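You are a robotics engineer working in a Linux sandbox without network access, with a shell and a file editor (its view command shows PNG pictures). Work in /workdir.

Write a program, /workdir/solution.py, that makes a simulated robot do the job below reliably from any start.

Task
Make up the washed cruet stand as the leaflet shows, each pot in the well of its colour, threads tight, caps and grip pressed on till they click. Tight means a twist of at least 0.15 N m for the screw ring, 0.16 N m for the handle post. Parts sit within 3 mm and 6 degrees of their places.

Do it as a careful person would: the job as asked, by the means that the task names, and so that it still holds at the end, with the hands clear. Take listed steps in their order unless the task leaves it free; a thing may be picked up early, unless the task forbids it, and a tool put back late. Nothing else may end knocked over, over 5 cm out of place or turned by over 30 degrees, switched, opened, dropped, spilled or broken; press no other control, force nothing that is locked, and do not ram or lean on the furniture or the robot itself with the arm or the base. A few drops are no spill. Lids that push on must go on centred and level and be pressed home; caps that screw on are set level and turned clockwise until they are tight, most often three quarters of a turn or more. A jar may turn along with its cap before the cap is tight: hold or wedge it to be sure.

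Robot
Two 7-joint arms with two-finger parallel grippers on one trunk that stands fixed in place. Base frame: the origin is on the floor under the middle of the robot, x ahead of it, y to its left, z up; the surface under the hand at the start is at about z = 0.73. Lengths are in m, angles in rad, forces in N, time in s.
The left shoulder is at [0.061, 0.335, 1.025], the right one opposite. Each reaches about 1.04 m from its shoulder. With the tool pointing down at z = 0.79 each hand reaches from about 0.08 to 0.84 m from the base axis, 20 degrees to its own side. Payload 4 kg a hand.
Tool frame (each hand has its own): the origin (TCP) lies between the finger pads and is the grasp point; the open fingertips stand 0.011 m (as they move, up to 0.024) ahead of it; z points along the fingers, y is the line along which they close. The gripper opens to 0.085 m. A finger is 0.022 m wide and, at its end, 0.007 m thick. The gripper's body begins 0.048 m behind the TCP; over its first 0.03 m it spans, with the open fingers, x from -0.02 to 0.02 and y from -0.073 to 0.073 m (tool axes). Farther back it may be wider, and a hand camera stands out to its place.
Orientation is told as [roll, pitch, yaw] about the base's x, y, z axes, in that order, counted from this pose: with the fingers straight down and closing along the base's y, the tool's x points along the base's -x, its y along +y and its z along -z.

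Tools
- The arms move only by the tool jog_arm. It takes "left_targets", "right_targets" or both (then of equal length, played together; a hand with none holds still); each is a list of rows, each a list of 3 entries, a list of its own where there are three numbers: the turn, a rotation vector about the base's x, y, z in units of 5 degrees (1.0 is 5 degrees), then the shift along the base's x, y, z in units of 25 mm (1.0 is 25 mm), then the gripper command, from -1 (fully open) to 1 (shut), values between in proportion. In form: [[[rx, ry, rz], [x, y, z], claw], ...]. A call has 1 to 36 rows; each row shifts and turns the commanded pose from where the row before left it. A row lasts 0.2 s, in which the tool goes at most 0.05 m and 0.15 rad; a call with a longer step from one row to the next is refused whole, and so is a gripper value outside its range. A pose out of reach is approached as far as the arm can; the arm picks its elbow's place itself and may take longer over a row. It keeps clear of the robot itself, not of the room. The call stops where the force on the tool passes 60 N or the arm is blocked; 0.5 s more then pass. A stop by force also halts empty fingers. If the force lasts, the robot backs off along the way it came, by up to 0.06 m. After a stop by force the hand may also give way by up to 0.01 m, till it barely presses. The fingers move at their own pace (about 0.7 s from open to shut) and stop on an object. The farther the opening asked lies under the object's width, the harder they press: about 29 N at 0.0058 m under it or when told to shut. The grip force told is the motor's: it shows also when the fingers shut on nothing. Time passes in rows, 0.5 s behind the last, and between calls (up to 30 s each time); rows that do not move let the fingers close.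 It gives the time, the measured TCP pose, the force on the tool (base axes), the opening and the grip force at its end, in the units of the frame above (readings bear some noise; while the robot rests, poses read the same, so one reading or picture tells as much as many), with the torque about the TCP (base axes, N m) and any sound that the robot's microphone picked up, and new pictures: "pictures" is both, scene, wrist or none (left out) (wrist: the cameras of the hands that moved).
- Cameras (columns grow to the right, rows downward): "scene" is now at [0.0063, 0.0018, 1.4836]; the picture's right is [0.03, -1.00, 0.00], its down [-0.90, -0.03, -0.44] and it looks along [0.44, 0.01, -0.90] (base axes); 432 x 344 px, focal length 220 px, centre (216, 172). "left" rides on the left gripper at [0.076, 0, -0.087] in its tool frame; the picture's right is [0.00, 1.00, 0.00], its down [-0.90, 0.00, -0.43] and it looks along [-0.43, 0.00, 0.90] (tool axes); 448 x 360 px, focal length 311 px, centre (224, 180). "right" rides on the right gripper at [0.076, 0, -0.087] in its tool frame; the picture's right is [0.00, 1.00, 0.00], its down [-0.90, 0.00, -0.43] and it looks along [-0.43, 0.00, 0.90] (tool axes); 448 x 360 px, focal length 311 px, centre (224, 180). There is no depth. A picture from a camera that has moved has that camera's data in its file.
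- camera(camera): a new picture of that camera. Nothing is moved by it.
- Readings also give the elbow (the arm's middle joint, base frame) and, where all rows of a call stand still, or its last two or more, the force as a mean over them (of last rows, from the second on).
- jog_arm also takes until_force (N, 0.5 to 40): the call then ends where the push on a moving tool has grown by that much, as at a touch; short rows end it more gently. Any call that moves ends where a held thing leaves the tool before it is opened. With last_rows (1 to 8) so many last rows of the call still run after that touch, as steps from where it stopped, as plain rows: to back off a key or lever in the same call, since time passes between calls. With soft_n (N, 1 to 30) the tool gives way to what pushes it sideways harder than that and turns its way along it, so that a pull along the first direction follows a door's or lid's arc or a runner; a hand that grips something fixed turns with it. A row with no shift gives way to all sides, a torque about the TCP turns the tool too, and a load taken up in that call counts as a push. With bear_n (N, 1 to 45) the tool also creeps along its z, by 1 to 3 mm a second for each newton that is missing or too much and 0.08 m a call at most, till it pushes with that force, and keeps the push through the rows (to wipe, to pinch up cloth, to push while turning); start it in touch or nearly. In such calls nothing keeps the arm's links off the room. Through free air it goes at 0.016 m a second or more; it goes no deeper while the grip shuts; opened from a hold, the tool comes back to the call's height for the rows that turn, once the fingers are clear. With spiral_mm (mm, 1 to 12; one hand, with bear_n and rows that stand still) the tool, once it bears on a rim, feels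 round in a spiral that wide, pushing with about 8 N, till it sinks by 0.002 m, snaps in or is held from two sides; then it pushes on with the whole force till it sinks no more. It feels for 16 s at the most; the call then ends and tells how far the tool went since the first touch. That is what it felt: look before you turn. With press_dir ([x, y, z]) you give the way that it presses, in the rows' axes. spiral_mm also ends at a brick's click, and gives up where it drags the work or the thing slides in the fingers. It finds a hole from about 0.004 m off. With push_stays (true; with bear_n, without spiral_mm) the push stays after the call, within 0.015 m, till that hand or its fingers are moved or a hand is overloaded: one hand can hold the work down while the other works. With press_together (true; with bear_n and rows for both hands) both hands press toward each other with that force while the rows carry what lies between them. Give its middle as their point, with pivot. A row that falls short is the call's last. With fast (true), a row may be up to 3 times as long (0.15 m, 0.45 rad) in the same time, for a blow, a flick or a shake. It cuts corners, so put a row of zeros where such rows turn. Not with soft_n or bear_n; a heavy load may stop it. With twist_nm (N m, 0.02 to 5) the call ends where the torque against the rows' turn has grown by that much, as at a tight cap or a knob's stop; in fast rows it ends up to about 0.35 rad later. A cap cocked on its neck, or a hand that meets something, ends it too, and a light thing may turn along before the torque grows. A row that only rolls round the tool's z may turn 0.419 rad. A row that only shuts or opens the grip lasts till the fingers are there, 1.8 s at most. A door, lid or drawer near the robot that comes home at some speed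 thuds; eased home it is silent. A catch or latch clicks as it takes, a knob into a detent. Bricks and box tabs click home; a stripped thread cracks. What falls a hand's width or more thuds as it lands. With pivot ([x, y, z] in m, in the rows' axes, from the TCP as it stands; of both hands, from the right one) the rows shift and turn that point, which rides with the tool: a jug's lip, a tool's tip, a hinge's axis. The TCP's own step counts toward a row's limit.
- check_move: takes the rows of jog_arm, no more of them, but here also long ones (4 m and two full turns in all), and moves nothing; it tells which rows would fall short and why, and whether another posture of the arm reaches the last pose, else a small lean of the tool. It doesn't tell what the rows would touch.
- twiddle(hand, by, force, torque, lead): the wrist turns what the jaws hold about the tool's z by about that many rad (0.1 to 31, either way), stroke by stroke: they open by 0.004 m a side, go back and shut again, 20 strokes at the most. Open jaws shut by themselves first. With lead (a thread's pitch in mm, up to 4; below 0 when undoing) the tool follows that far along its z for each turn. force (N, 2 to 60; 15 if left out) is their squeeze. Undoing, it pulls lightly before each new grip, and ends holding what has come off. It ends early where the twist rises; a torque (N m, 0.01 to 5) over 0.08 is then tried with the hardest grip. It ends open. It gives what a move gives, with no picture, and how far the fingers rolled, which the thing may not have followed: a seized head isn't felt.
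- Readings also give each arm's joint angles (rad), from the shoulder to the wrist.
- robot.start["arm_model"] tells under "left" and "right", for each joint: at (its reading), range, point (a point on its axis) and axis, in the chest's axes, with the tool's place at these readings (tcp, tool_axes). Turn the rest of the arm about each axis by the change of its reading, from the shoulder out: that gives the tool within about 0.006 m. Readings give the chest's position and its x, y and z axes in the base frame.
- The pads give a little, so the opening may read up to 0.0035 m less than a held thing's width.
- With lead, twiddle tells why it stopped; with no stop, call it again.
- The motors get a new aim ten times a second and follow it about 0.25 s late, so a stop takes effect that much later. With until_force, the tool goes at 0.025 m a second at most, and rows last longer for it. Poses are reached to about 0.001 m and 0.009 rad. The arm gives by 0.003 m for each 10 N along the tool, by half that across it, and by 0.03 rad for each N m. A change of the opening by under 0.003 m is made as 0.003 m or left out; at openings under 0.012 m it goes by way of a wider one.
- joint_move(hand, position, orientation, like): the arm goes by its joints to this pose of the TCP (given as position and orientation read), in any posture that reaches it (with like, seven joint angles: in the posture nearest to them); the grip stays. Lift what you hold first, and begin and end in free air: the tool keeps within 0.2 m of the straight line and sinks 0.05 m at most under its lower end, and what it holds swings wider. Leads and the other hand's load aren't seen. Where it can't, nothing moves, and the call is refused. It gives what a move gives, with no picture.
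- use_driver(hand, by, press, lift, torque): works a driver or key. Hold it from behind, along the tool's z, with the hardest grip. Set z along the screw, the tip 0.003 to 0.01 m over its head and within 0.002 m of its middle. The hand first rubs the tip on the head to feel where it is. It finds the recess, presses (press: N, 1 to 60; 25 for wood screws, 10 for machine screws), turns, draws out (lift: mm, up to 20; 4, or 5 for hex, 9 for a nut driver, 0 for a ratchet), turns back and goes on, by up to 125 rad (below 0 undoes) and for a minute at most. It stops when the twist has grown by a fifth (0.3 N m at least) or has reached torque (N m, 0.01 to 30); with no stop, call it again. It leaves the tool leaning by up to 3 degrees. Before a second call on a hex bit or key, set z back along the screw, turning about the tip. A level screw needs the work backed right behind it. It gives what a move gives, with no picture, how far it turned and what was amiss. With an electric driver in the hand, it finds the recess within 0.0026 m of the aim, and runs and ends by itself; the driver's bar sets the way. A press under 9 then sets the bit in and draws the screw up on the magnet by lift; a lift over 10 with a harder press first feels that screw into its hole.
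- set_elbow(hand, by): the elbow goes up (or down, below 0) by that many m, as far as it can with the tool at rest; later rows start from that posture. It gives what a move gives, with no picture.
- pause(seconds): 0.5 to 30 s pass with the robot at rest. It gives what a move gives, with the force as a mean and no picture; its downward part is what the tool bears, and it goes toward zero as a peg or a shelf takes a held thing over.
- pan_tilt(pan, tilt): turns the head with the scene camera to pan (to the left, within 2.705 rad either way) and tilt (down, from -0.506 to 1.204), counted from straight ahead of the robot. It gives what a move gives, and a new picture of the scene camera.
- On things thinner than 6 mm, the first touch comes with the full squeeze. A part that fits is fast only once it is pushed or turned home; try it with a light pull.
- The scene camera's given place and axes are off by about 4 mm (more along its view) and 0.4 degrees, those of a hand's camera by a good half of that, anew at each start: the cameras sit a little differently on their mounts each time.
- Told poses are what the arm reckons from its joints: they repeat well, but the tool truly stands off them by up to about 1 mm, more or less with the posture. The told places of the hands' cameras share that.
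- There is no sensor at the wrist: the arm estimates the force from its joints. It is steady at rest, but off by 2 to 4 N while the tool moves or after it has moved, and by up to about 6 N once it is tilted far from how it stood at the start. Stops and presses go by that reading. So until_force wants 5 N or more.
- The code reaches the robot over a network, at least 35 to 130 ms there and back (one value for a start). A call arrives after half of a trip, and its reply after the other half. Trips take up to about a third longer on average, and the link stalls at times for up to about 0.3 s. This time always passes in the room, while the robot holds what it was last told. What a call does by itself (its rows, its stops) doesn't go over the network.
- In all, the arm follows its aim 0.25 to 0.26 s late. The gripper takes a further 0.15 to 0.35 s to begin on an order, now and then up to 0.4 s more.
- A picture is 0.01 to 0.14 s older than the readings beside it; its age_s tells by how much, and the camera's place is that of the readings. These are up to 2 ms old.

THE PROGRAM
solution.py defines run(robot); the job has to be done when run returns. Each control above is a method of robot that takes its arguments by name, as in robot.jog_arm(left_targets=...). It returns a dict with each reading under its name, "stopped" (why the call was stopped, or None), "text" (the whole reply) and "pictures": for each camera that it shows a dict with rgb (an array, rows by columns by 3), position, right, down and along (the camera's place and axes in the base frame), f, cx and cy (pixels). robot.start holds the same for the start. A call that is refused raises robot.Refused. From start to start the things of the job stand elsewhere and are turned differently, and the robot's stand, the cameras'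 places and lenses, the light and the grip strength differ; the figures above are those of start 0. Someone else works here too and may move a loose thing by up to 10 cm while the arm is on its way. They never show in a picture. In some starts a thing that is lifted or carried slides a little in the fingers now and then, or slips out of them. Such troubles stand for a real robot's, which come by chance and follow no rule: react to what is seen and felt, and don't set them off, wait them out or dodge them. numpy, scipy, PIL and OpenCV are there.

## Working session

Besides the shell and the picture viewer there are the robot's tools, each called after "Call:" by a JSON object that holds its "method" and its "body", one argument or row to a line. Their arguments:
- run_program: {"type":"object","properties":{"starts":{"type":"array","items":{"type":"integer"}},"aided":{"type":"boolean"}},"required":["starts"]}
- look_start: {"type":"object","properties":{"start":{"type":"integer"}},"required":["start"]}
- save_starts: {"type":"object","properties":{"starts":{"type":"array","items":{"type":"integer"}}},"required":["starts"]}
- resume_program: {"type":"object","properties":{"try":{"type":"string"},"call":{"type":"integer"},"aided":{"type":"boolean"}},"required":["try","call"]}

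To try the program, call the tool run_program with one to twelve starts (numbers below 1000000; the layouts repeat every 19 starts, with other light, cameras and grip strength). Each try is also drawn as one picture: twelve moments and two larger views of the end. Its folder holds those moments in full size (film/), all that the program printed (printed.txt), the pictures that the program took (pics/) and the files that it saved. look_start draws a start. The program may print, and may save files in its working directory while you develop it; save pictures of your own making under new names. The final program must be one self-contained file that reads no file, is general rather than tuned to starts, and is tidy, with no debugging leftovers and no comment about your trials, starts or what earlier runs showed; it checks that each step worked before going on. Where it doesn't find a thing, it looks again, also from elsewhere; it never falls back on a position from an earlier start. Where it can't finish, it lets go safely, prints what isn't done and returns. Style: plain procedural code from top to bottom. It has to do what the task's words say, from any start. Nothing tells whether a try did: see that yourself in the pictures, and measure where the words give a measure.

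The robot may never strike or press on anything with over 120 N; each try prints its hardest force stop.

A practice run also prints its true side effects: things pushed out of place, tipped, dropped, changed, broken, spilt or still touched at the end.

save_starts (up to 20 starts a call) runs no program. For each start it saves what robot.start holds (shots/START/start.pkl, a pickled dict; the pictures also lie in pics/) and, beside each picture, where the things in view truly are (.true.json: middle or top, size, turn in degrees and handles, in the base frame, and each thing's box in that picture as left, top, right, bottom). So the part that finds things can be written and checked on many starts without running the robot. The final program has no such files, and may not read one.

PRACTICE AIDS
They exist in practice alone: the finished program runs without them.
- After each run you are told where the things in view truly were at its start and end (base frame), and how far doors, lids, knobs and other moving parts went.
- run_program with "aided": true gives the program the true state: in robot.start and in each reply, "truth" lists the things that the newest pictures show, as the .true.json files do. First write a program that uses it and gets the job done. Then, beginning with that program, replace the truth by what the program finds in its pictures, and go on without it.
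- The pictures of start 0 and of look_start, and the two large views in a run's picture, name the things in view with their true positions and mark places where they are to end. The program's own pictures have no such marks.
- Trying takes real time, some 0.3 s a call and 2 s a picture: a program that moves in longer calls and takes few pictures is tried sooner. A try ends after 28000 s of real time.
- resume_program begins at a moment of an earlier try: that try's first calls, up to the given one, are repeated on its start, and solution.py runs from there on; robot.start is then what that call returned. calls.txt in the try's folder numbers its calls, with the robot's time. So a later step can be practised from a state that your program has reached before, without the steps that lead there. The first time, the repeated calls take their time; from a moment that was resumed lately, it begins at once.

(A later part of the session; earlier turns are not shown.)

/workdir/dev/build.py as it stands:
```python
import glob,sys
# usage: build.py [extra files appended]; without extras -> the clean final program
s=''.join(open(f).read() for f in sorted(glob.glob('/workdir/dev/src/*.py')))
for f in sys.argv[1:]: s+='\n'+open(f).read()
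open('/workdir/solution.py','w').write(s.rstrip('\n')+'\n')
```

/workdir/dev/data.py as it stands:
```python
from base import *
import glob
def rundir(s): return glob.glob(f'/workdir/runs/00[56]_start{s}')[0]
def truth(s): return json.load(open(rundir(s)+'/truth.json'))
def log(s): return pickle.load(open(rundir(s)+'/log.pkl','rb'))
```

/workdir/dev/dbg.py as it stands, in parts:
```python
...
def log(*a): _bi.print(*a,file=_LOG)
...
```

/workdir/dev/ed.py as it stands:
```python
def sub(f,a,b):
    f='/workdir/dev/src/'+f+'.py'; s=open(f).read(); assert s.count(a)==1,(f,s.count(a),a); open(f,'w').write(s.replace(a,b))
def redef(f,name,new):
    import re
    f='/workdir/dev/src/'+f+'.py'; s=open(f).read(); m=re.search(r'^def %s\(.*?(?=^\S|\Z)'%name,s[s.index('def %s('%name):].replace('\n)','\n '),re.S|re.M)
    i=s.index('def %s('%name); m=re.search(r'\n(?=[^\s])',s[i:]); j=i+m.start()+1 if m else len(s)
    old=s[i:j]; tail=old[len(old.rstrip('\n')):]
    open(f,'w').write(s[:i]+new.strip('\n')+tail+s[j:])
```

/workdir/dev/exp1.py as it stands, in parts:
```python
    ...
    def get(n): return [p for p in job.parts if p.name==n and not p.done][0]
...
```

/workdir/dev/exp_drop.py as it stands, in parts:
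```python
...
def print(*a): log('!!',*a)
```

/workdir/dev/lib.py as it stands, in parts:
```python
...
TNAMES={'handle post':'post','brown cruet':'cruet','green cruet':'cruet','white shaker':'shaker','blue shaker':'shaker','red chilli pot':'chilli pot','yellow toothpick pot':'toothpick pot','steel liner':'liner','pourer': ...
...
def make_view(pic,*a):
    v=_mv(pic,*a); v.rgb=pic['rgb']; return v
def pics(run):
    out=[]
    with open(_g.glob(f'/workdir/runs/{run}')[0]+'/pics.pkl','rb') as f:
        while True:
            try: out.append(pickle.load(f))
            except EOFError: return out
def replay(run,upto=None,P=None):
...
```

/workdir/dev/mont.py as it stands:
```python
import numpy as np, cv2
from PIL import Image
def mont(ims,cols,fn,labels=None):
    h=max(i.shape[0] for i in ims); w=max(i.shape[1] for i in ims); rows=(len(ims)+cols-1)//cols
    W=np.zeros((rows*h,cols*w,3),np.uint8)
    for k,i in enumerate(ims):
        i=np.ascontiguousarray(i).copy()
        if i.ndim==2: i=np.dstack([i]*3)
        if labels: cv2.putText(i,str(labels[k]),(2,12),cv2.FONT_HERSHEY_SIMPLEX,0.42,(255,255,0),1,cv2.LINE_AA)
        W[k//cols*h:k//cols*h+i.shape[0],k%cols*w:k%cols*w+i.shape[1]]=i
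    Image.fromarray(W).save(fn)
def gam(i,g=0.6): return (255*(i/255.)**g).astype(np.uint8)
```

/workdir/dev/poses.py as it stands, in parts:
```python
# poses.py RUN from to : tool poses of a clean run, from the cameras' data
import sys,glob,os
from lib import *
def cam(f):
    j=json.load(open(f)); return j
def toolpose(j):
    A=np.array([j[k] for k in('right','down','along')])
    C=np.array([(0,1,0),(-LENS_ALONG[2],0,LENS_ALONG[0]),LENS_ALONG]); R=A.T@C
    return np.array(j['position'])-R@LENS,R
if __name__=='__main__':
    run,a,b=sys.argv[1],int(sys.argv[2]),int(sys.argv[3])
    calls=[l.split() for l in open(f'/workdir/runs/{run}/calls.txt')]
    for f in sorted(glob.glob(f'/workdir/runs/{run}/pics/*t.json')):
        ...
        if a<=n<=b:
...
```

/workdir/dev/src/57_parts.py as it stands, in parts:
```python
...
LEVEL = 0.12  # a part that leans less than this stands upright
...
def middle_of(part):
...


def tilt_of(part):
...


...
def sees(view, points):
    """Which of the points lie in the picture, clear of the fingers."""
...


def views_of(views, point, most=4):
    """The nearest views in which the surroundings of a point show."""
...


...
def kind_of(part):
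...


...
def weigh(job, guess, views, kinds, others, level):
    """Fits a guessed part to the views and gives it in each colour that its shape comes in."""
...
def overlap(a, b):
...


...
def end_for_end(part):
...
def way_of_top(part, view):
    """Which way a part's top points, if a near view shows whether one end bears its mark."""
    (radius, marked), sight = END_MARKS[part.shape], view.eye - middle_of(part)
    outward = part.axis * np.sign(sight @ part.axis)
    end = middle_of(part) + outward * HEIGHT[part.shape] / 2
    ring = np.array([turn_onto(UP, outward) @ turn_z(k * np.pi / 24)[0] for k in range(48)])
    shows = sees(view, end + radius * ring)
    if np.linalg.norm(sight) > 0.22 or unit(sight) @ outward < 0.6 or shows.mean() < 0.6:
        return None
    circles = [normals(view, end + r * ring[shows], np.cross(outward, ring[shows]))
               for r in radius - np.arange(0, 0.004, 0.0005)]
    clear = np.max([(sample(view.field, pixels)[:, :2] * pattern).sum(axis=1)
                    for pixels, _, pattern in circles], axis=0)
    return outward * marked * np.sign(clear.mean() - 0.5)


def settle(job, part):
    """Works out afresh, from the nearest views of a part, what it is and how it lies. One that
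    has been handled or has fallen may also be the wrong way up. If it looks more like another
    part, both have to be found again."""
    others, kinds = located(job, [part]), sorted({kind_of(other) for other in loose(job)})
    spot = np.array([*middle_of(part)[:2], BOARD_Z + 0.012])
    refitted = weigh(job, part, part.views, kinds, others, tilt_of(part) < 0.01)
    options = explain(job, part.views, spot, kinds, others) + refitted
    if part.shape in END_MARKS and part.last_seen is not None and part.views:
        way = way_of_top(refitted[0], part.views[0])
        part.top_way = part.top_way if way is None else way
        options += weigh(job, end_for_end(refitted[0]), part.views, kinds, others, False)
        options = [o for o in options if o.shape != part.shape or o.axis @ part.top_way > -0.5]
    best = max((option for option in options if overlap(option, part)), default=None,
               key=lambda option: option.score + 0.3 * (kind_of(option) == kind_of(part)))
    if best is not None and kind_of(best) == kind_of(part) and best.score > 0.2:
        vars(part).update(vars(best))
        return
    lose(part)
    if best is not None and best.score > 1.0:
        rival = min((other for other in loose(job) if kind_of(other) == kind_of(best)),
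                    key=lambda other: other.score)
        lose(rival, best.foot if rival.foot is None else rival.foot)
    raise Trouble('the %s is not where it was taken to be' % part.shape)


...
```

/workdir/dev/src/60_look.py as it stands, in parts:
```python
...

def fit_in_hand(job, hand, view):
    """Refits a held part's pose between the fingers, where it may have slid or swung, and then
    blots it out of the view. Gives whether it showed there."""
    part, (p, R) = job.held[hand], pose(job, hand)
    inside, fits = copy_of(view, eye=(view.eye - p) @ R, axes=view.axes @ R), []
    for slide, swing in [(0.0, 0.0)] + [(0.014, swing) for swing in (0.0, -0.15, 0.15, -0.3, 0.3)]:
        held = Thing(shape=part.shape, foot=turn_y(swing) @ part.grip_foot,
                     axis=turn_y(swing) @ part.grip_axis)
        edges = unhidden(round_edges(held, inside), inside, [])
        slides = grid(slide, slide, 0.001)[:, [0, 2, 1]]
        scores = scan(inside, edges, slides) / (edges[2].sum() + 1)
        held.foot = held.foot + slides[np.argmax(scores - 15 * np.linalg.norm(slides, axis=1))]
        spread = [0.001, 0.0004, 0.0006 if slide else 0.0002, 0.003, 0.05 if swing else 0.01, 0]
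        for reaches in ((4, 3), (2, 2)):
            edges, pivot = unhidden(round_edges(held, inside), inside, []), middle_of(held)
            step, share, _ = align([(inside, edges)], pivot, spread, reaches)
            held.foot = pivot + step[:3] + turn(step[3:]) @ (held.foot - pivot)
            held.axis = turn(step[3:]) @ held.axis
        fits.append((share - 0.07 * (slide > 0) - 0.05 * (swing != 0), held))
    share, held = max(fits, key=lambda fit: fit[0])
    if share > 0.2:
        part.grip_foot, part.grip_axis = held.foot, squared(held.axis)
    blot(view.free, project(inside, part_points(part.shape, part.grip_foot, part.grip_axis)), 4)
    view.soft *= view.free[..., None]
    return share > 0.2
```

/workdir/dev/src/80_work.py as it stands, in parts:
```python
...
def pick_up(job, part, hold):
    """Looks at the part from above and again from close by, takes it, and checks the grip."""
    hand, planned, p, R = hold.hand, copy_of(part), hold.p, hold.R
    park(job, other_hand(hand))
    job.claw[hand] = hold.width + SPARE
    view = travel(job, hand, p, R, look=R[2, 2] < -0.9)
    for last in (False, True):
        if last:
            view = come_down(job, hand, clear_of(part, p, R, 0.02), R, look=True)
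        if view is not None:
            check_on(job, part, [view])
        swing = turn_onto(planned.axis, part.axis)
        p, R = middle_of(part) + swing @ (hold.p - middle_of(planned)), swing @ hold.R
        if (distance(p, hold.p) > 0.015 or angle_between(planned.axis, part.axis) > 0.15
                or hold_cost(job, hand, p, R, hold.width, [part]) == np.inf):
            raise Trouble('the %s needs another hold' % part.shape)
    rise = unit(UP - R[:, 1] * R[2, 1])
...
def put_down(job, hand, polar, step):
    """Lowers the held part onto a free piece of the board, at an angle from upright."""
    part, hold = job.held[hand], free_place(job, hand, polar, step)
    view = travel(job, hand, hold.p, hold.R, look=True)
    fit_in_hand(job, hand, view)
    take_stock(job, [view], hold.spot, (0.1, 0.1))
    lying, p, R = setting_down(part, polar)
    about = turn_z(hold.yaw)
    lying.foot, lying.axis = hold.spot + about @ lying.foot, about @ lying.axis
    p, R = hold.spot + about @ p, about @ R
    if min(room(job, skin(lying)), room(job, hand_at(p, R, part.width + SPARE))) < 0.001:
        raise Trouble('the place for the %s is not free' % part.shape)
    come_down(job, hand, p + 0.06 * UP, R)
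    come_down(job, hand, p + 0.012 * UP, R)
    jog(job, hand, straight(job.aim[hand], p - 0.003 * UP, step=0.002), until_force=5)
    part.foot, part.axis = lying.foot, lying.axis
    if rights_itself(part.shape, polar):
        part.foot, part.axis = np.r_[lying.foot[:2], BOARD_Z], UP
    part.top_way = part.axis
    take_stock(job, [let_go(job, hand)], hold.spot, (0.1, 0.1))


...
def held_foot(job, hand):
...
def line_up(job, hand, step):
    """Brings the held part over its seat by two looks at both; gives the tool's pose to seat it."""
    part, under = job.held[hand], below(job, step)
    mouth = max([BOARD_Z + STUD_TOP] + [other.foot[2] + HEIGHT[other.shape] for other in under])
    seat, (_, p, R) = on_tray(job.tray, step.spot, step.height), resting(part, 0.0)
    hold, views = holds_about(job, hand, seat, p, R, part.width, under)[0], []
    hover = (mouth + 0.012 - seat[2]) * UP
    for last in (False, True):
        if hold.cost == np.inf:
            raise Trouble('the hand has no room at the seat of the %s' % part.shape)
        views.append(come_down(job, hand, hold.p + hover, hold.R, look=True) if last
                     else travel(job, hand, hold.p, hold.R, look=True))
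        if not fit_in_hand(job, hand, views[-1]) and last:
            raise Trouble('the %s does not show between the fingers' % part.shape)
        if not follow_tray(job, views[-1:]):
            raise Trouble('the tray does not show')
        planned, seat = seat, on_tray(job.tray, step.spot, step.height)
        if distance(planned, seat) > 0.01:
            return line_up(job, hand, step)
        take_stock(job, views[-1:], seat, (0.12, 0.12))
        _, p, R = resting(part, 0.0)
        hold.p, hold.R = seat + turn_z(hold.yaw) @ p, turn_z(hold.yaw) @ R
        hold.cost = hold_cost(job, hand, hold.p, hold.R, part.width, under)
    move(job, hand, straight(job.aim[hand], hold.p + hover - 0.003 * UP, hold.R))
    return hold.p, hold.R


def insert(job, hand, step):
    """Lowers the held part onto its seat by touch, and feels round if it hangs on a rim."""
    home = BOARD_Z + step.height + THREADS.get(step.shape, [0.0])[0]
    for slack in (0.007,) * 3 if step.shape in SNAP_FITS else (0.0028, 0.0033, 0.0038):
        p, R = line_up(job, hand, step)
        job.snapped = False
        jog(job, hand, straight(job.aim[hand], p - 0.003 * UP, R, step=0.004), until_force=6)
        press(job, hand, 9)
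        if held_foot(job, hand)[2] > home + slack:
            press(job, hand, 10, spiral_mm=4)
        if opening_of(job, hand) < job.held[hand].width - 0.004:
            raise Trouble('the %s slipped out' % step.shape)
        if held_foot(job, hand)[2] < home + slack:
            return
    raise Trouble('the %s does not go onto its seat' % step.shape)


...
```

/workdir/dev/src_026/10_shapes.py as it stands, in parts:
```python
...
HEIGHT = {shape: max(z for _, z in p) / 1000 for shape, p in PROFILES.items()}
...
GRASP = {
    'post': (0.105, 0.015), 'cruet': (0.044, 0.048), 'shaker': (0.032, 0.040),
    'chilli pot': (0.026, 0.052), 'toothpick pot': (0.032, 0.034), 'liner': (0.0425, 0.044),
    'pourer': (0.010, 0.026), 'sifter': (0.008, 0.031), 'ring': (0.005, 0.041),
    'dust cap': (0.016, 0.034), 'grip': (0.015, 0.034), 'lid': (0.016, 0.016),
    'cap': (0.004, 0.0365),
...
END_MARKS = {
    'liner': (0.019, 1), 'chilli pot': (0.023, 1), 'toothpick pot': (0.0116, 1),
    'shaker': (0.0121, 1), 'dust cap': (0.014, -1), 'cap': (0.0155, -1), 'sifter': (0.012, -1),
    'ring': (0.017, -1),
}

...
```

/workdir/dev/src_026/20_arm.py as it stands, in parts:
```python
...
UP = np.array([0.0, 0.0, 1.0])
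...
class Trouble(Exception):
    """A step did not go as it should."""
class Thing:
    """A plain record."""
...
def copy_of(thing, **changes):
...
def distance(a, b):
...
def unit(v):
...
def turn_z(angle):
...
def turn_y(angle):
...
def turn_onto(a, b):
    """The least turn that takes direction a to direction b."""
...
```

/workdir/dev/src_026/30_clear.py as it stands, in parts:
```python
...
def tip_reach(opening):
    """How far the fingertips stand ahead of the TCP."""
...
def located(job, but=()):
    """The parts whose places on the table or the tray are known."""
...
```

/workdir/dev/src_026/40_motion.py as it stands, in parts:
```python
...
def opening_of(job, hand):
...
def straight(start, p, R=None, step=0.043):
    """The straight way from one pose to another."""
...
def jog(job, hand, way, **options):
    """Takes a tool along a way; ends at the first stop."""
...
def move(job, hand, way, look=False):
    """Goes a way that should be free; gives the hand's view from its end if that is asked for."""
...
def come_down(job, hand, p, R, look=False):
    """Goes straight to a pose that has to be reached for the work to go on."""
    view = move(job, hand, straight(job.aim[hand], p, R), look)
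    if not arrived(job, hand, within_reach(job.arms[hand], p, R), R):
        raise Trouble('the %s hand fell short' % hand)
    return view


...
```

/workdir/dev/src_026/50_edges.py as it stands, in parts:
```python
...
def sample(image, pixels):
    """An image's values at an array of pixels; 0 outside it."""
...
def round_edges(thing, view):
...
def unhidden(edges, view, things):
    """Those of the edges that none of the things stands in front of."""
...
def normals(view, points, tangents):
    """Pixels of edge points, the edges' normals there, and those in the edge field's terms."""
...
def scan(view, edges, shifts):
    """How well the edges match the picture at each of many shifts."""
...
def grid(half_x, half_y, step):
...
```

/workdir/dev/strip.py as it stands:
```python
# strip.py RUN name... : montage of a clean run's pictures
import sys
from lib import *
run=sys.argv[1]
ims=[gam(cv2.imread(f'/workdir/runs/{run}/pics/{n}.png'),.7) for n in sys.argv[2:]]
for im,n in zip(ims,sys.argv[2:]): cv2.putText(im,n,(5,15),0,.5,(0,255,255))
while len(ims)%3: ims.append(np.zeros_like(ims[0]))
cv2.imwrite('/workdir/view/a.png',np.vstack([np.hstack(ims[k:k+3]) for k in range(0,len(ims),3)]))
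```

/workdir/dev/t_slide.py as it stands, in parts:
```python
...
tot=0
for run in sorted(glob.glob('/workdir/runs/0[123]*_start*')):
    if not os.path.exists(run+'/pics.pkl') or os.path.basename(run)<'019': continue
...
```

View /workdir/view/a.png

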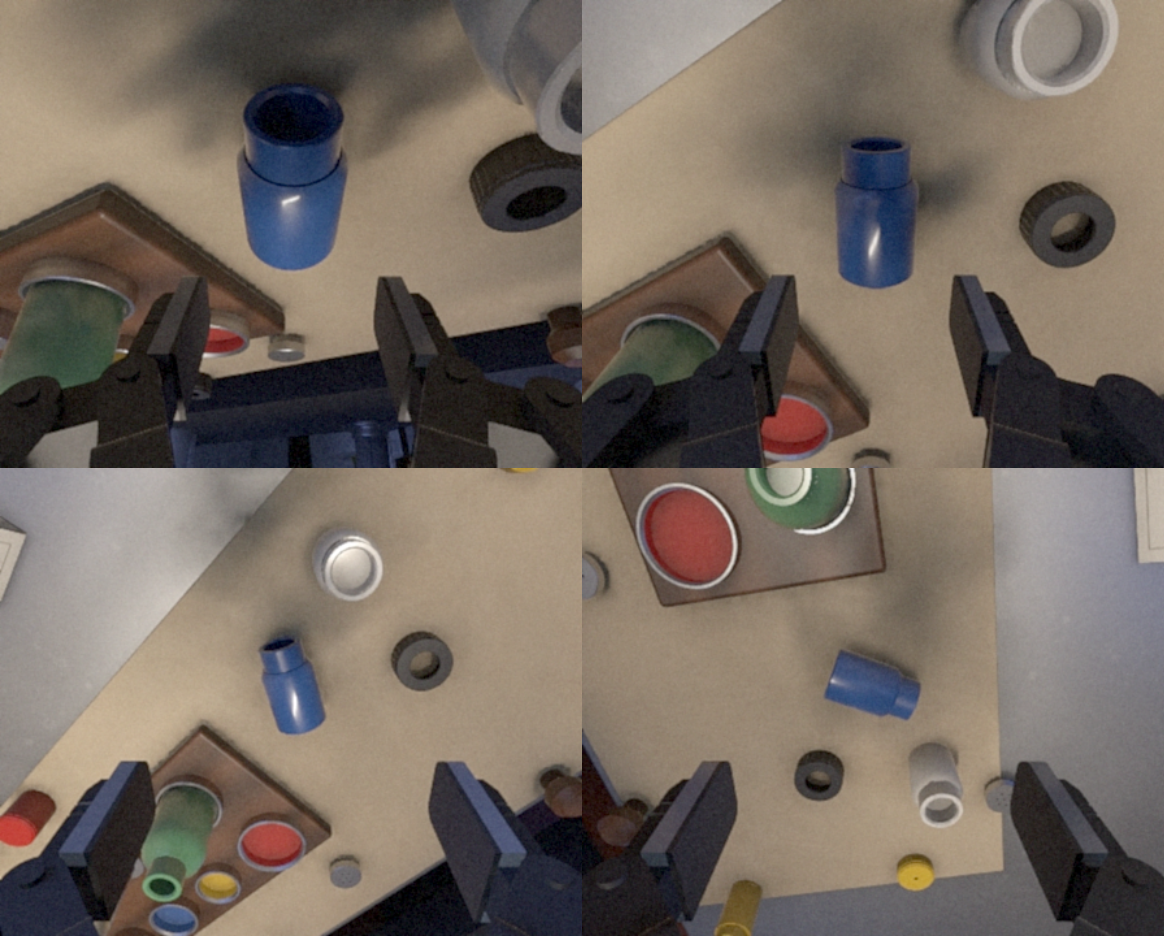

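```bash
cd /workdir; cat > dev/t_mark2.py <<'E'
from lib import *
import glob,os,sys,lib
def markval(part, view):
    (radius, marked), sight = END_MARKS[part.shape], view.eye - middle_of(part)
    outward = part.axis * np.sign(sight @ part.axis)
    end = middle_of(part) + outward * HEIGHT[part.shape] / 2
    ring = np.array([turn_onto(UP, outward) @ turn_z(k * np.pi / 24)[0] for k in range(48)])
    shows = sees(view, end + radius * ring)
    if np.linalg.norm(sight) > 0.22 or unit(sight) @ outward < 0.6 or shows.mean() < 0.6: return None
    circles = [normals(view, end + r * ring[shows], np.cross(outward, ring[shows])) for r in radius - np.arange(0, 0.004, 0.0005)]
    clear = np.max([(sample(view.field, pixels)[:, :2] * pattern).sum(axis=1) for pixels, _, pattern in circles], axis=0)
    return clear.mean(), np.sign(outward@part.axis)*marked>0
rows=[]
runs=[os.path.basename(r) for r in sorted(glob.glob('/workdir/runs/0[123]*_start*')) if os.path.exists(r+'/pics.pkl') and os.path.basename(r)>'021']
for run in runs[int(sys.argv[1])::2]:
    P=pics(run)
    for i,e in enumerate(P[:-1]):
        if e['who']!='come_down' or any(d['held'] for d in e['state']['parts']): continue
        nx=P[i+1]['state']['parts']; H=[k for k,d in enumerate(nx) if d['held']]
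        if not H or nx[H[0]]['shape'] not in END_MARKS: continue
        job,_,view=replay(run,i,P); part=job.parts[H[0]]
        if part.foot is None: continue
        v=view(i); part.views=views_of([v,view(i-1),view(i-2)],middle_of(part))
        others=located(job,[part]); kinds=[kind_of(part)]
        o=weigh(job,part,part.views,kinds,others,tilt_of(part)<.01)[0]
        m=markval(o,v)
        if m is None: continue
        f=weigh(job,end_for_end(o),part.views,kinds,others,False)[0]
        T=[t for t in e['truth'] or [] if TNAMES.get(t['name'])==part.shape and distance(np.array(t['centre']),middle_of(o))<.015]
        rows.append((run,i,part.colour+' '+part.shape,np.degrees(tilt_of(o)),T[0]['tilt'] if T else None,m[0],m[1],o.score,f.score,part.last_seen is not None))
pickle.dump(rows,open(f'/tmp/mark{sys.argv[1]}.pkl','wb'))
E
(python3 dev/t_mark2.py 0 & python3 dev/t_mark2.py 1; wait); python3 - <<'E'
import pickle,numpy as np
R=pickle.load(open('/tmp/mark0.pkl','rb'))+pickle.load(open('/tmp/mark1.pkl','rb'))
for name in sorted({r[2] for r in R}):
    for lo,hi in((0,45),(45,135),(135,181)):
        for marked in(True,False):
            m=[r for r in R if r[2]==name and lo<=r[3]<hi and r[6]==marked]
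            if m:
                c=np.sort([r[5] for r in m]); d=np.sort([r[7]-r[8] for r in m])
                print('%-22s %3d-%3d %s n%3d clear %s .. %s | own-flip %s'%(name,lo,hi,'mark' if marked else 'none',len(m),np.round(c[:3],2),np.round(c[-3:],2),np.round(np.percentile(d,[0,50,100]),1)))
for r in R:
    if r[4] is not None and abs(r[3]-r[4])>45 or (r[5]>.5)!=r[6]: print(r[:3],np.round(r[3]),r[4],round(r[5],2),r[6],round(r[7],1),round(r[8],1),r[9])
E
```

```text
Traceback (most recent call last):
  File "/workdir/dev/t_mark2.py", line 23, in <module>
    v=view(i); part.views=views_of([v,view(i-1),view(i-2)],middle_of(part))
                                                ~~~~^^^^^
  File "/workdir/dev/lib.py", line 49, in view
    e=P[i]; v=make_view(e['pic'],e['cam'],e['r'][e['cam']+'_gripper_width']); remount(v,job.mounts[e['cam']]); return v
                                          ~~~~~~^^^^^^^^^^^^^^^^^^^^^^^^^^^
KeyError: 'scene_gripper_width'
Traceback (most recent call last):
  File "<stdin>", line 2, in <module>
FileNotFoundError: [Errno 2] No such file or directory: '/tmp/mark1.pkl'
```

```bash
cd /workdir; sed -i 's/part.views=views_of(\[v,view(i-1),view(i-2)\]/part.views=views_of([v]+[view(j) for j in (i-1,i-2) if P[j]["cam"]!="scene"]/' dev/t_mark2.py; (python3 dev/t_mark2.py 0 & python3 dev/t_mark2.py 1; wait); cat > dev/t_mark3.py <<'E'
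import pickle,numpy as np
R=pickle.load(open('/tmp/mark0.pkl','rb'))+pickle.load(open('/tmp/mark1.pkl','rb'))
for name in sorted({r[2] for r in R}):
    for lo,hi in((0,45),(45,135),(135,181)):
        for marked in(True,False):
            m=[r for r in R if r[2]==name and lo<=r[3]<hi and r[6]==marked]
            if m:
                c=np.sort([r[5] for r in m]); d=np.sort([r[7]-r[8] for r in m])
                print('%-20s %3d-%3d %s n%3d clear %s .. %s | own-flip %s'%(name,lo,hi,'mark' if marked else 'none',len(m),np.round(c[:3],2),np.round(c[-3:],2),np.round(np.percentile(d,[0,50,100]),1)))
for r in R:
    if r[4] is not None and abs(r[3]-r[4])>45 or (r[5]>.5)!=r[6]: print(r[:3],np.round(r[3]),r[4],round(r[5],2),r[6],round(r[7],1),round(r[8],1),r[9])
E
python3 dev/t_mark3.py
```

```text
black ring             0- 45 none n122 clear [-0.03 -0.01  0.  ] .. [0.12 0.12 0.13] | own-flip [2.3 3.2 4.3]
blue shaker            0- 45 mark n 58 clear [0.54 0.54 0.65] .. [0.88 0.89 0.9 ] | own-flip [3.3 4.9 6.3]
blue shaker           45-135 mark n  7 clear [0.55 0.6  0.61] .. [0.73 0.73 0.75] | own-flip [1.9 2.7 3.4]
red chilli pot         0- 45 mark n 63 clear [0.47 0.53 0.54] .. [0.83 0.88 0.93] | own-flip [0.2 1.8 2.7]
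red chilli pot        45-135 mark n  3 clear [0.55 0.78 0.87] .. [0.55 0.78 0.87] | own-flip [-0.3  0.1  0.2]
red chilli pot       135-181 none n  1 clear [0.26] .. [0.26] | own-flip [-0.1 -0.1 -0.1]
red dust cap           0- 45 none n111 clear [0.07 0.08 0.08] .. [0.28 0.28 0.31] | own-flip [1.6 2.3 3.2]
red dust cap          45-135 none n  5 clear [0.06 0.08 0.13] .. [0.13 0.18 0.36] | own-flip [0.1 0.3 0.9]
red dust cap         135-181 mark n  2 clear [0.93 0.96] .. [0.93 0.96] | own-flip [-0.3 -0.   0.2]
steel liner            0- 45 mark n 67 clear [0.33 0.59 0.61] .. [0.94 0.96 0.97] | own-flip [-0.1  1.9  2.8]
steel liner           45-135 mark n  3 clear [0.51 0.63 0.93] .. [0.51 0.63 0.93] | own-flip [-0.4  0.   0.6]
steel sifter           0- 45 none n128 clear [0.05 0.06 0.07] .. [0.3  0.3  0.31] | own-flip [1.6 3.6 5.6]
steel sifter          45-135 none n  5 clear [0.13 0.15 0.16] .. [0.16 0.16 0.22] | own-flip [1.4 2.3 2.9]
steel sifter         135-181 mark n  1 clear [0.95] .. [0.95] | own-flip [2.8 2.8 2.8]
white shaker           0- 45 mark n 60 clear [0.61 0.66 0.67] .. [0.95 0.96 0.96] | own-flip [3.6 4.8 6. ]
white shaker          45-135 mark n 12 clear [0.73 0.75 0.75] .. [0.8  0.8  0.82] | own-flip [1.8 2.6 3.1]
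yellow cap             0- 45 none n 69 clear [0.06 0.07 0.09] .. [0.73 0.75 0.78] | own-flip [0.5 2.5 3. ]
yellow cap           135-181 mark n  1 clear [0.89] .. [0.89] | own-flip [-0.3 -0.3 -0.3]
yellow toothpick pot   0- 45 mark n 60 clear [0.7  0.85 0.87] .. [0.98 0.98 0.98] | own-flip [-0.1  4.1  5.8]
yellow toothpick pot  45-135 mark n  7 clear [0.6  0.79 0.81] .. [0.83 0.86 0.9 ] | own-flip [2.  2.3 2.9]
('025_start100', 80, 'steel liner') 0.0 180 0.33 True 2.0 1.2 True
('025_start105', 209, 'yellow cap') 0.0 None 0.78 False 4.1 3.1 True
('025_start108', 252, 'yellow cap') 0.0 None 0.72 False 4.0 3.4 True
('025_start108', 263, 'yellow cap') 0.0 None 0.73 False 2.8 1.9 True
('025_start108', 274, 'yellow cap') 0.0 None 0.72 False 3.1 2.3 True
('025_start108', 285, 'yellow cap') 0.0 None 0.75 False 3.1 2.2 True
('025_start108', 296, 'yellow cap') 0.0 None 0.71 False 2.6 1.9 True
('025_start108', 307, 'yellow cap') 0.0 None 0.73 False 1.7 1.2 True
('025_start108', 318, 'yellow cap') 0.0 None 0.73 False 1.6 1.1 True
('025_start108', 328, 'yellow cap') 0.0 None 0.69 False 2.8 2.3 True
('027_start132', 52, 'red chilli pot') 0.0 0 0.47 True 4.1 2.2 False
```

```bash
cd /workdir; cat > dev/t_stop.py <<'E'
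import glob,re,numpy as np,collections
ins=[];pd=[]
for f in sorted(glob.glob('/workdir/runs/0[23]*_start*/out.txt')):
    if f.split('/')[-2]<'024': continue
    L=open(f).read().split('\n'); step=''
    C=[]
    for l in L:
        if l.startswith('STEP'): step=l[5:]
        m=re.match(r'   #(\d+) \d+s (\w+) +\w n(\d+) p\[(\S+) (\S+) (\S+)\]',l)
        if m: C.append((m[2],int(m[3]),float(m[6]),l,step))
    for a,b,c in zip(C,C[1:],C[2:]):
        if b[0]=='insert' and 'until_force' in b[3]:
            ins.append(((a[2]-b[2])*1000,(b[2]-c[2])*1000,'stopped' in b[3],b[4],f.split('/')[-2]))
        if b[0]=='put_down' and 'until_force' in b[3]:
            pd.append(((a[2]-b[2])*1000,'stopped' in b[3],b[4],f.split('/')[-2]))
print(len(ins),'inserts; early stops (went < 7 mm; 9 = mouth):')
for r in ins:
    if r[0]<7: print('  %.1f then %.1f'%r[:2],r[2:])
print('press went on >5mm:',sum(r[1]>5 for r in ins))
print(len(pd),'put downs', np.round(np.percentile([r[0] for r in pd],[0,1,5,25,50,75,95,100]),1))
for r in pd:
    if r[0]<7: print('  %.1f'%r[0],r[1:])
print(sum('spiral' in l for f in glob.glob('/workdir/runs/0[23]*_start*/out.txt') if f.split('/')[-2]>='024' for l in open(f)),'spiral lines')
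E
python3 dev/t_stop.py | head -50
```

```text
871 inserts; early stops (went < 7 mm; 9 = mouth):
press went on >5mm: 42
197 put downs [ 6.2  8.4  9.4 11.1 12.2 12.8 14.1 15.1]
  6.2 (True, 'steel pourer brown', '027_start128')
81 spiral lines
```

```bash
cd /workdir; cat > dev/t158.py <<'E'
from lib import *
from poses import toolpose
def loadview(run,name,opening):
    j=json.load(open(f'/workdir/runs/{run}/pics/{name}.json')); j['rgb']=cv2.imread(f'/workdir/runs/{run}/pics/{name}.png')[...,::-1]
    return make_view(j,name.split('_')[1],opening),toolpose(j)
for name in('040_right','041_right','048_right','054_right','060_right','179_right'):
    view,(p,R)=loadview('032_start158',name,.0145)
    inside=copy_of(view,eye=(view.eye-p)@R,axes=view.axes@R)
    held=Thing(shape='post',foot=np.array([0,0,.105+tip_reach(.015)]),axis=-UP)
    edges=unhidden(round_edges(held,inside),inside,[])
    out=[]
    for z in np.arange(-.004,.036,.002):
        sl=grid(.004,0,.001)+[0,0,z]
        out.append((scan(inside,edges,sl)/(edges[2].sum()+1)).max())
    print(name,' '.join('%.2f'%o for o in out))
E
python3 dev/t158.py
```

```text
040_right -0.03 -0.03 -0.01 -0.02 -0.02 -0.01 -0.00 0.04 0.13 0.19 0.24 0.27 0.30 0.32 0.31 0.26 0.23 0.23 0.22 0.20
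041_right -0.02 0.01 0.04 0.06 0.08 0.12 0.14 0.14 0.14 0.16 0.18 0.28 0.35 0.32 0.31 0.29 0.29 0.25 0.26 0.23
048_right -0.21 -0.23 -0.22 -0.23 -0.23 -0.23 -0.23 -0.23 -0.24 -0.23 -0.23 -0.21 -0.17 -0.17 -0.17 -0.16 -0.16 -0.16 -0.16 -0.18
054_right -0.19 -0.19 -0.18 -0.17 -0.17 -0.16 -0.16 -0.16 -0.14 -0.14 -0.12 -0.08 -0.08 -0.08 -0.08 -0.08 -0.08 -0.09 -0.11 -0.12
060_right -0.20 -0.19 -0.20 -0.19 -0.19 -0.17 -0.18 -0.16 -0.16 -0.16 -0.14 -0.12 -0.10 -0.09 -0.09 -0.09 -0.09 -0.11 -0.10 -0.09
179_right 0.21 0.22 0.22 0.24 0.25 0.25 0.29 0.27 0.22 0.18 0.11 0.09 0.12 0.15 0.08 0.03 0.02 -0.01 -0.04 -0.06
```

```bash
cd /workdir; cp -r dev/src dev/src_032; cat > /tmp/e2.py <<'E'
import sys; sys.path.insert(0,'/workdir/dev')
from ed import *
sub('10_shapes','''    'liner': (0.019, 1), 'chilli pot': (0.023, 1), 'toothpick pot': (0.0116, 1),
    'shaker': (0.0121, 1), 'dust cap': (0.014, -1), 'cap': (0.0155, -1), 'sifter': (0.012, -1),
    'ring': (0.017, -1),
''','''    'liner': (0.019, 1), 'chilli pot': (0.023, 1), 'toothpick pot': (0.0116, 1),
    'dust cap': (0.014, -1), 'cap': (0.0155, -1), 'sifter': (0.012, -1), 'ring': (0.017, -1),
''')
sub('57_parts','np.sign(clear.mean() - 0.5)','np.sign(clear.mean() - 0.42)')
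sub('57_parts','''        options = [o for o in options if o.shape != part.shape or o.axis @ part.top_way > -0.5]
    best = max((option for option in options if overlap(option, part)), default=None,
               key=lambda option: option.score + 0.3 * (kind_of(option) == kind_of(part)))
''','''    best = max((option for option in options if overlap(option, part)), default=None,
               key=lambda option: option.score + 0.3 * (kind_of(option) == kind_of(part))
               - 1.6 * (option.shape == part.shape and option.axis @ part.top_way < -0.5))
''')
sub('40_motion','''    view = move(job, hand, straight(job.aim[hand], p, R), look)
    if not arrived''','''    view = move(job, hand, straight(job.aim[hand], p, R) + [(p, R)] * 2, look)
    if not arrived''')
sub('60_look','''    for slide, swing in [(0.0, 0.0)] + [(0.014, swing) for swing in (0.0, -0.15, 0.15, -0.3, 0.3)]:
        held = Thing(shape=part.shape, foot=turn_y(swing) @ part.grip_foot,
''','''    changes = product((0.0, 0.022), [0.014], (0.0, -0.15, 0.15, -0.3, 0.3))
    for sink, slide, swing in [(0.0, 0.0, 0.0), *changes]:
        held = Thing(shape=part.shape, foot=turn_y(swing) @ part.grip_foot - sink * R[2],
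''')
sub('60_look','''share - 0.07 * (slide > 0) - 0.05 * (swing != 0), held))''','''share - 0.07 * (slide > 0) - 0.05 * (swing != 0) - 0.05 * (sink > 0), held))''')
sub('60_look','''where it may have slid or swung, and then
    blots it out of the view. Gives whether it showed there."""''','''where it may have sunk, slid or swung, and
    then blots it out of the view. Gives whether it showed there."""''')
sub('80_work','''    come_down(job, hand, p + 0.06 * UP, R)
    come_down(job, hand, p + 0.012 * UP, R)
    jog(job, hand, straight(job.aim[hand], p - 0.003 * UP, step=0.002), until_force=5)
''','''    come_down(job, hand, p + 0.045 * UP, R)
    for rise, stride, force in ((0.012, 0.004, 9), (-0.003, 0.002, 5)):
        way = straight(job.aim[hand], p + rise * UP, R, step=stride)
        if jog(job, hand, way, until_force=force)['stopped']:
            break
''')
sub('80_work','''            raise Trouble('the %s does not show between the fingers' % part.shape)
''','''            raise Trouble('the %s does not show between the fingers' % part.shape)
        if part.grip_foot[2] - tip_reach(part.width) > GRASP[part.shape][0] + 0.014:
            raise Trouble('the %s has slid too far down in the fingers' % part.shape)
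''')
sub('80_work','''        job.snapped = False
        jog(job, hand, straight(job.aim[hand], p - 0.003 * UP, R, step=0.004), until_force=6)
''','''        job.snapped, height = False, held_foot(job, hand)[2]
        jog(job, hand, straight(job.aim[hand], p - 0.003 * UP, R, step=0.004), until_force=6)
        if held_foot(job, hand)[2] > height - 0.005:
            raise Trouble('the %s met something over its seat' % step.shape)
''')
E
python3 /tmp/e2.py; cat > dev/t_hand.py <<'E'
# old vs new fit_in_hand over all logged held views
from lib import *
import glob,os,sys
old={}; exec(compile(''.join(open(f).read() for f in sorted(glob.glob('/workdir/dev/src_032/*.py'))),'old','exec'),old)
runs=[os.path.basename(r) for r in sorted(glob.glob('/workdir/runs/0[123]*_start*')) if os.path.exists(r+'/pics.pkl') and os.path.basename(r)>'022']
n=0;mx=0
for run in runs[int(sys.argv[1])::2]:
    P=pics(run)
    for i,e in enumerate(P):
        if e['cam']=='scene' or not any(e['cam'] in d['held'] for d in e['state']['parts']): continue
        res=[]
        for f in(old['fit_in_hand'],fit_in_hand):
            job,_,view=replay(run,i,P); part=job.held[e['cam']]; ok=f(job,e['cam'],view(i)); res.append((ok,part.grip_foot,part.grip_axis))
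        n+=1
        over=part.grip_foot[2]-tip_reach(part.width)-GRASP[part.shape][0]
        if res[0][0]!=res[1][0] or distance(res[0][1],res[1][1])>.001 or e['who']=='line_up' and over>.009: print(run,i,e['who'],part.shape,res[0][0],res[1][0],np.round((res[1][1]-res[0][1])*1000,1),'over %.1f'%(over*1000),flush=True)
print(n)
E
(time (python3 dev/t_hand.py 0 & python3 dev/t_hand.py 1; wait)) 2>&1 | tail -40
```

```text
1086
1249

real	6m35.637s
user	12m38.683s
sys	0m10.422s
```

```bash
cd /workdir; cat > dev/exp_slide.py <<'E'
# stress test: regrips parts higher up without telling the program, as if they had slid
import os as _os
_rng=np.random.default_rng(int(_os.getcwd().split('start')[-1]) if 'start' in _os.getcwd() else 0); _done=set()
_S={'post':(.016,.027),'cruet':(.006,.036),'shaker':(.008,.028),'toothpick pot':(.008,.023),'chilli pot':(.008,.014),'dust cap':(.008,.017),'grip':(.008,.014),'liner':(.004,.007)}
_pu=pick_up
def pick_up(job,part,hold):
    upright=tilt_of(part)<LEVEL
    _pu(job,part,hold)
    if upright and id(part) not in _done and part.shape in _S:
        _done.add(id(part)); s=_rng.uniform(*_S[part.shape]); hand=hold.hand
        jog(job,hand,[hold.width+.012]+straight(job.aim[hand],job.aim[hand][0]+s*UP,step=.01)); jog(job,hand,[0.0])
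        log('SLIDE',part.colour,part.shape,'%.0f mm'%(s*1000),'width %.1f -> %.1f'%(part.width*1000,opening_of(job,hand)*1000))
_ms3=make_step
def make_step(job,step):
    t0,n0=job.now['time'],_N[0]
    ok=_ms3(job,step)
    log('RESULT',step.colour,step.shape,ok,'%ds'%(job.now['time']-t0),'#%d'%n0)
    return ok
def print(*a): log('!!',*a); 'trouble' in a[0] or _bi.print(*a)
E
python3 dev/build.py dev/dbg.py dev/exp_slide.py
```

```text
(no output)
```

Call:
{"method": "run_program", "body": {
  "starts": [131,132,120,114],
  "aided": true
}}

```text
start 131: the program ran to its end; ended at 1673 s after 575 calls; force stops 0; side effects: none; picture: runs/034_start131/film.png
truly, at the start (base frame, m): cruet tray middle [0.47, 0.04, 0.755], turned -90.0 degrees; brown cruet middle [0.6, 0.235, 0.783], turned 151.0 degrees; green cruet middle [0.587, 0.356, 0.783], turned 34.0 degrees; white shaker middle [0.563, -0.272, 0.771], turned 73.0 degrees; sifter middle [0.623, -0.313, 0.745], turned 44.0 degrees; blue shaker middle [0.678, -0.209, 0.75], turned -87.0 degrees; sifter middle [0.339, -0.074, 0.745], turned -128.0 degrees; red chilli pot middle [0.385, 0.496, 0.76], turned 152.0 degrees; steel liner middle [0.611, 0.513, 0.761], turned 41.0 degrees; red lid middle [0.378, 0.411, 0.752], turned 77.0 degrees; yellow toothpick pot middle [0.356, -0.404, 0.768], turned -81.0 degrees; dust cap middle [0.602, 0.073, 0.757], turned -143.0 degrees; dust cap middle [0.615, 0.158, 0.757], turned -151.0 degrees; screw ring middle [0.294, 0.068, 0.748], turned -13.0 degrees; screw ring middle [0.466, -0.265, 0.748], turned 153.0 degrees; yellow cap middle [0.535, -0.398, 0.745], turned -103.0 degrees
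truly, at the end (base frame, m): cruet tray middle [0.456, -0.021, 0.755], turned -107.0 degrees; brown cruet middle [0.519, 0.049, 0.801], turned -33.0 degrees; green cruet middle [0.467, -0.114, 0.801], turned 18.0 degrees; white shaker middle [0.45, 0.095, 0.789], turned 145.0 degrees; blue shaker middle [0.429, 0.028, 0.789], turned -172.0 degrees; red chilli pot middle [0.387, -0.108, 0.778], turned 152.0 degrees; steel liner middle [0.388, -0.108, 0.787], turned 14.0 degrees; red lid middle [0.387, -0.108, 0.82], turned 77.0 degrees; yellow toothpick pot middle [0.408, -0.038, 0.786], turned -70.0 degrees; dust cap middle [0.467, -0.114, 0.855], turned -141.0 degrees; dust cap middle [0.519, 0.049, 0.855], turned -150.0 degrees; screw ring middle [0.429, 0.028, 0.823], turned 35.0 degrees; screw ring middle [0.45, 0.095, 0.823], turned -156.0 degrees; yellow cap middle [0.408, -0.038, 0.814], turned -3.0 degrees; handle post middle [0.494, -0.033, 0.83], turned -102.0 degrees; wooden grip middle [0.494, -0.033, 0.91], turned -124.0 degrees
the cruet stand is made up

start 132: the program ran to its end; ended at 1571 s after 579 calls; force stops 0; side effects: none; picture: runs/034_start132/film.png
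truly, at the start (base frame, m): cruet tray middle [0.42, -0.06, 0.755], turned -90.0 degrees; brown cruet middle [0.547, 0.142, 0.783], turned 37.0 degrees; pourer middle [0.535, 0.432, 0.744], turned 26.0 degrees; green cruet middle [0.565, 0.236, 0.783], turned 35.0 degrees; pourer middle [0.403, 0.392, 0.754], turned -33.0 degrees; white shaker middle [0.379, -0.507, 0.771], turned 111.0 degrees; sifter middle [0.232, -0.214, 0.745], turned 4.0 degrees; blue shaker middle [0.481, -0.312, 0.771], turned -169.0 degrees; sifter middle [0.263, -0.146, 0.745], turned 51.0 degrees; red chilli pot middle [0.459, 0.134, 0.76], turned -68.0 degrees; steel liner middle [0.237, 0.221, 0.764], turned 141.0 degrees; red lid middle [0.265, 0.064, 0.752], turned -15.0 degrees; yellow toothpick pot middle [0.44, -0.256, 0.768], turned -173.0 degrees; dust cap middle [0.238, 0.438, 0.747], turned 7.0 degrees; dust cap middle [0.246, 0.309, 0.757], turned 139.0 degrees; screw ring middle [0.299, -0.043, 0.748], turned 126.0 degrees
truly, at the end (base frame, m): cruet tray middle [0.421, -0.059, 0.755], turned -90.0 degrees; brown cruet middle [0.46, 0.025, 0.801], turned 36.0 degrees; green cruet middle [0.46, -0.144, 0.801], turned 31.0 degrees; white shaker middle [0.381, 0.05, 0.789], turned -175.0 degrees; sifter middle [0.382, 0.049, 0.822], turned 66.0 degrees; blue shaker middle [0.382, -0.021, 0.789], turned -115.0 degrees; sifter middle [0.382, -0.022, 0.822], turned 116.0 degrees; red chilli pot middle [0.381, -0.163, 0.778], turned -48.0 degrees; steel liner middle [0.382, -0.163, 0.787], turned 143.0 degrees; red lid middle [0.382, -0.162, 0.82], turned -15.0 degrees; yellow toothpick pot middle [0.381, -0.09, 0.786], turned 176.0 degrees; dust cap middle [0.46, 0.025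, 0.855], turned -146.0 degrees; dust cap middle [0.46, -0.144, 0.855], turned 131.0 degrees; screw ring middle [0.382, -0.021, 0.823], turned -164.0 degrees; screw ring middle [0.381, 0.05, 0.823], turned -147.0 degrees; yellow cap middle [0.381, -0.09, 0.814], turned -67.0 degrees
the cruet stand is made up

start 120: the program ran to its end; ended at 1488 s after 529 calls; force stops 0; side effects: none; picture: runs/034_start120/film.png
truly, at the start (base frame, m): cruet tray middle [0.47, 0.04, 0.755], turned -90.0 degrees; brown cruet middle [0.416, 0.486, 0.783], turned -169.0 degrees; pourer middle [0.453, 0.387, 0.754], turned 120.0 degrees; green cruet middle [0.692, 0.389, 0.753], turned 87.0 degrees; pourer middle [0.589, 0.091, 0.754], turned -149.0 degrees; white shaker middle [0.615, -0.139, 0.771], turned 81.0 degrees; sifter middle [0.483, -0.426, 0.742], turned -174.0 degrees; blue shaker middle [0.623, -0.226, 0.771], turned 176.0 degrees; sifter middle [0.534, -0.406, 0.745], turned 121.0 degrees; red chilli pot middle [0.562, 0.498, 0.76], turned -173.0 degrees; steel liner middle [0.351, 0.322, 0.764], turned -40.0 degrees; red lid middle [0.415, 0.255, 0.752], turned -2.0 degrees; yellow toothpick pot middle [0.596, -0.016, 0.768], turned -2.0 degrees; dust cap middle [0.309, 0.089, 0.757], turned -149.0 degrees; dust cap middle [0.286, 0.281, 0.757], turned 107.0 degrees; screw ring middle [0.53, -0.259, 0.748], turned 111.0 degrees
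truly, at the end (base frame, m): cruet tray middle [0.47, 0.04, 0.755], turned -91.0 degrees; brown cruet middle [0.51, 0.125, 0.801], turned -168.0 degrees; pourer middle [0.51, 0.125, 0.852], turned 118.0 degrees; green cruet middle [0.509, -0.046, 0.801], turned 7.0 degrees; pourer middle [0.509, -0.046, 0.852], turned -150.0 degrees; white shaker middle [0.431, 0.149, 0.789], turned 162.0 degrees; sifter middle [0.431, 0.149, 0.822], turned 29.0 degrees; blue shaker middle [0.431, 0.079, 0.789], turned -86.0 degrees; sifter middle [0.431, 0.079, 0.822], turned -122.0 degrees; red chilli pot middle [0.43, -0.063, 0.778], turned 127.0 degrees; steel liner middle [0.43, -0.063, 0.787], turned -39.0 degrees; red lid middle [0.429, -0.064, 0.82], turned -2.0 degrees; yellow toothpick pot middle [0.43, 0.01, 0.786], turned -10.0 degrees; dust cap middle [0.509, -0.046, 0.855], turned -152.0 degrees; dust cap middle [0.51, 0.125, 0.855], turned 109.0 degrees; screw ring middle [0.431, 0.149, 0.823], turned 171.0 degrees
the cruet stand is made up

start 114: the program ran to its end; ended at 1532 s after 542 calls; force stops 0; side effects: none; picture: runs/034_start114/film.png
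truly, at the start (base frame, m): cruet tray middle [0.47, -0.01, 0.755], turned -90.0 degrees; brown cruet middle [0.326, 0.097, 0.783], turned -77.0 degrees; pourer middle [0.51, 0.257, 0.754], turned -16.0 degrees; green cruet middle [0.368, 0.298, 0.783], turned -173.0 degrees; white shaker middle [0.667, -0.353, 0.75], turned 86.0 degrees; sifter middle [0.347, -0.209, 0.745], turned -110.0 degrees; blue shaker middle [0.301, -0.309, 0.771], turned -134.0 degrees; sifter middle [0.632, -0.412, 0.742], turned -39.0 degrees; red chilli pot middle [0.514, 0.44, 0.76], turned 0.0 degrees; steel liner middle [0.539, 0.197, 0.764], turned 94.0 degrees; red lid middle [0.349, 0.461, 0.749], turned -16.0 degrees; yellow toothpick pot middle [0.366, -0.312, 0.768], turned -85.0 degrees; dust cap middle [0.598, 0.395, 0.757], turned 85.0 degrees; dust cap middle [0.283, 0.398, 0.757], turned -118.0 degrees; screw ring middle [0.283, -0.231, 0.748], turned 131.0 degrees; screw ring middle [0.474, -0.444, 0.748], turned 18.0 degrees
truly, at the end (base frame, m): cruet tray middle [0.47, -0.01, 0.755], turned -90.0 degrees; brown cruet middle [0.511, 0.075, 0.801], turned -77.0 degrees; green cruet middle [0.509, -0.096, 0.801], turned -172.0 degrees; white shaker middle [0.431, 0.099, 0.789], turned 112.0 degrees; blue shaker middle [0.431, 0.028, 0.789], turned -83.0 degrees; red chilli pot middle [0.429, -0.114, 0.778], turned 1.0 degrees; steel liner middle [0.43, -0.113, 0.787], turned 96.0 degrees; red lid middle [0.429, -0.112, 0.82], turned -50.0 degrees; yellow toothpick pot middle [0.43, -0.04, 0.786], turned -86.0 degrees; dust cap middle [0.509, -0.096, 0.855], turned 84.0 degrees; dust cap middle [0.511, 0.075, 0.855], turned -120.0 degrees; screw ring middle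 [0.431, 0.028, 0.823], turned -137.0 degrees; screw ring middle [0.431, 0.099, 0.823], turned -42.0 degrees; yellow cap middle [0.43, -0.04, 0.814], turned 40.0 degrees; handle post middle [0.51, -0.01, 0.83], turned -90.0 degrees; wooden grip middle [0.51, -0.01, 0.91], turned -150.0 degrees
the cruet stand is made up
```

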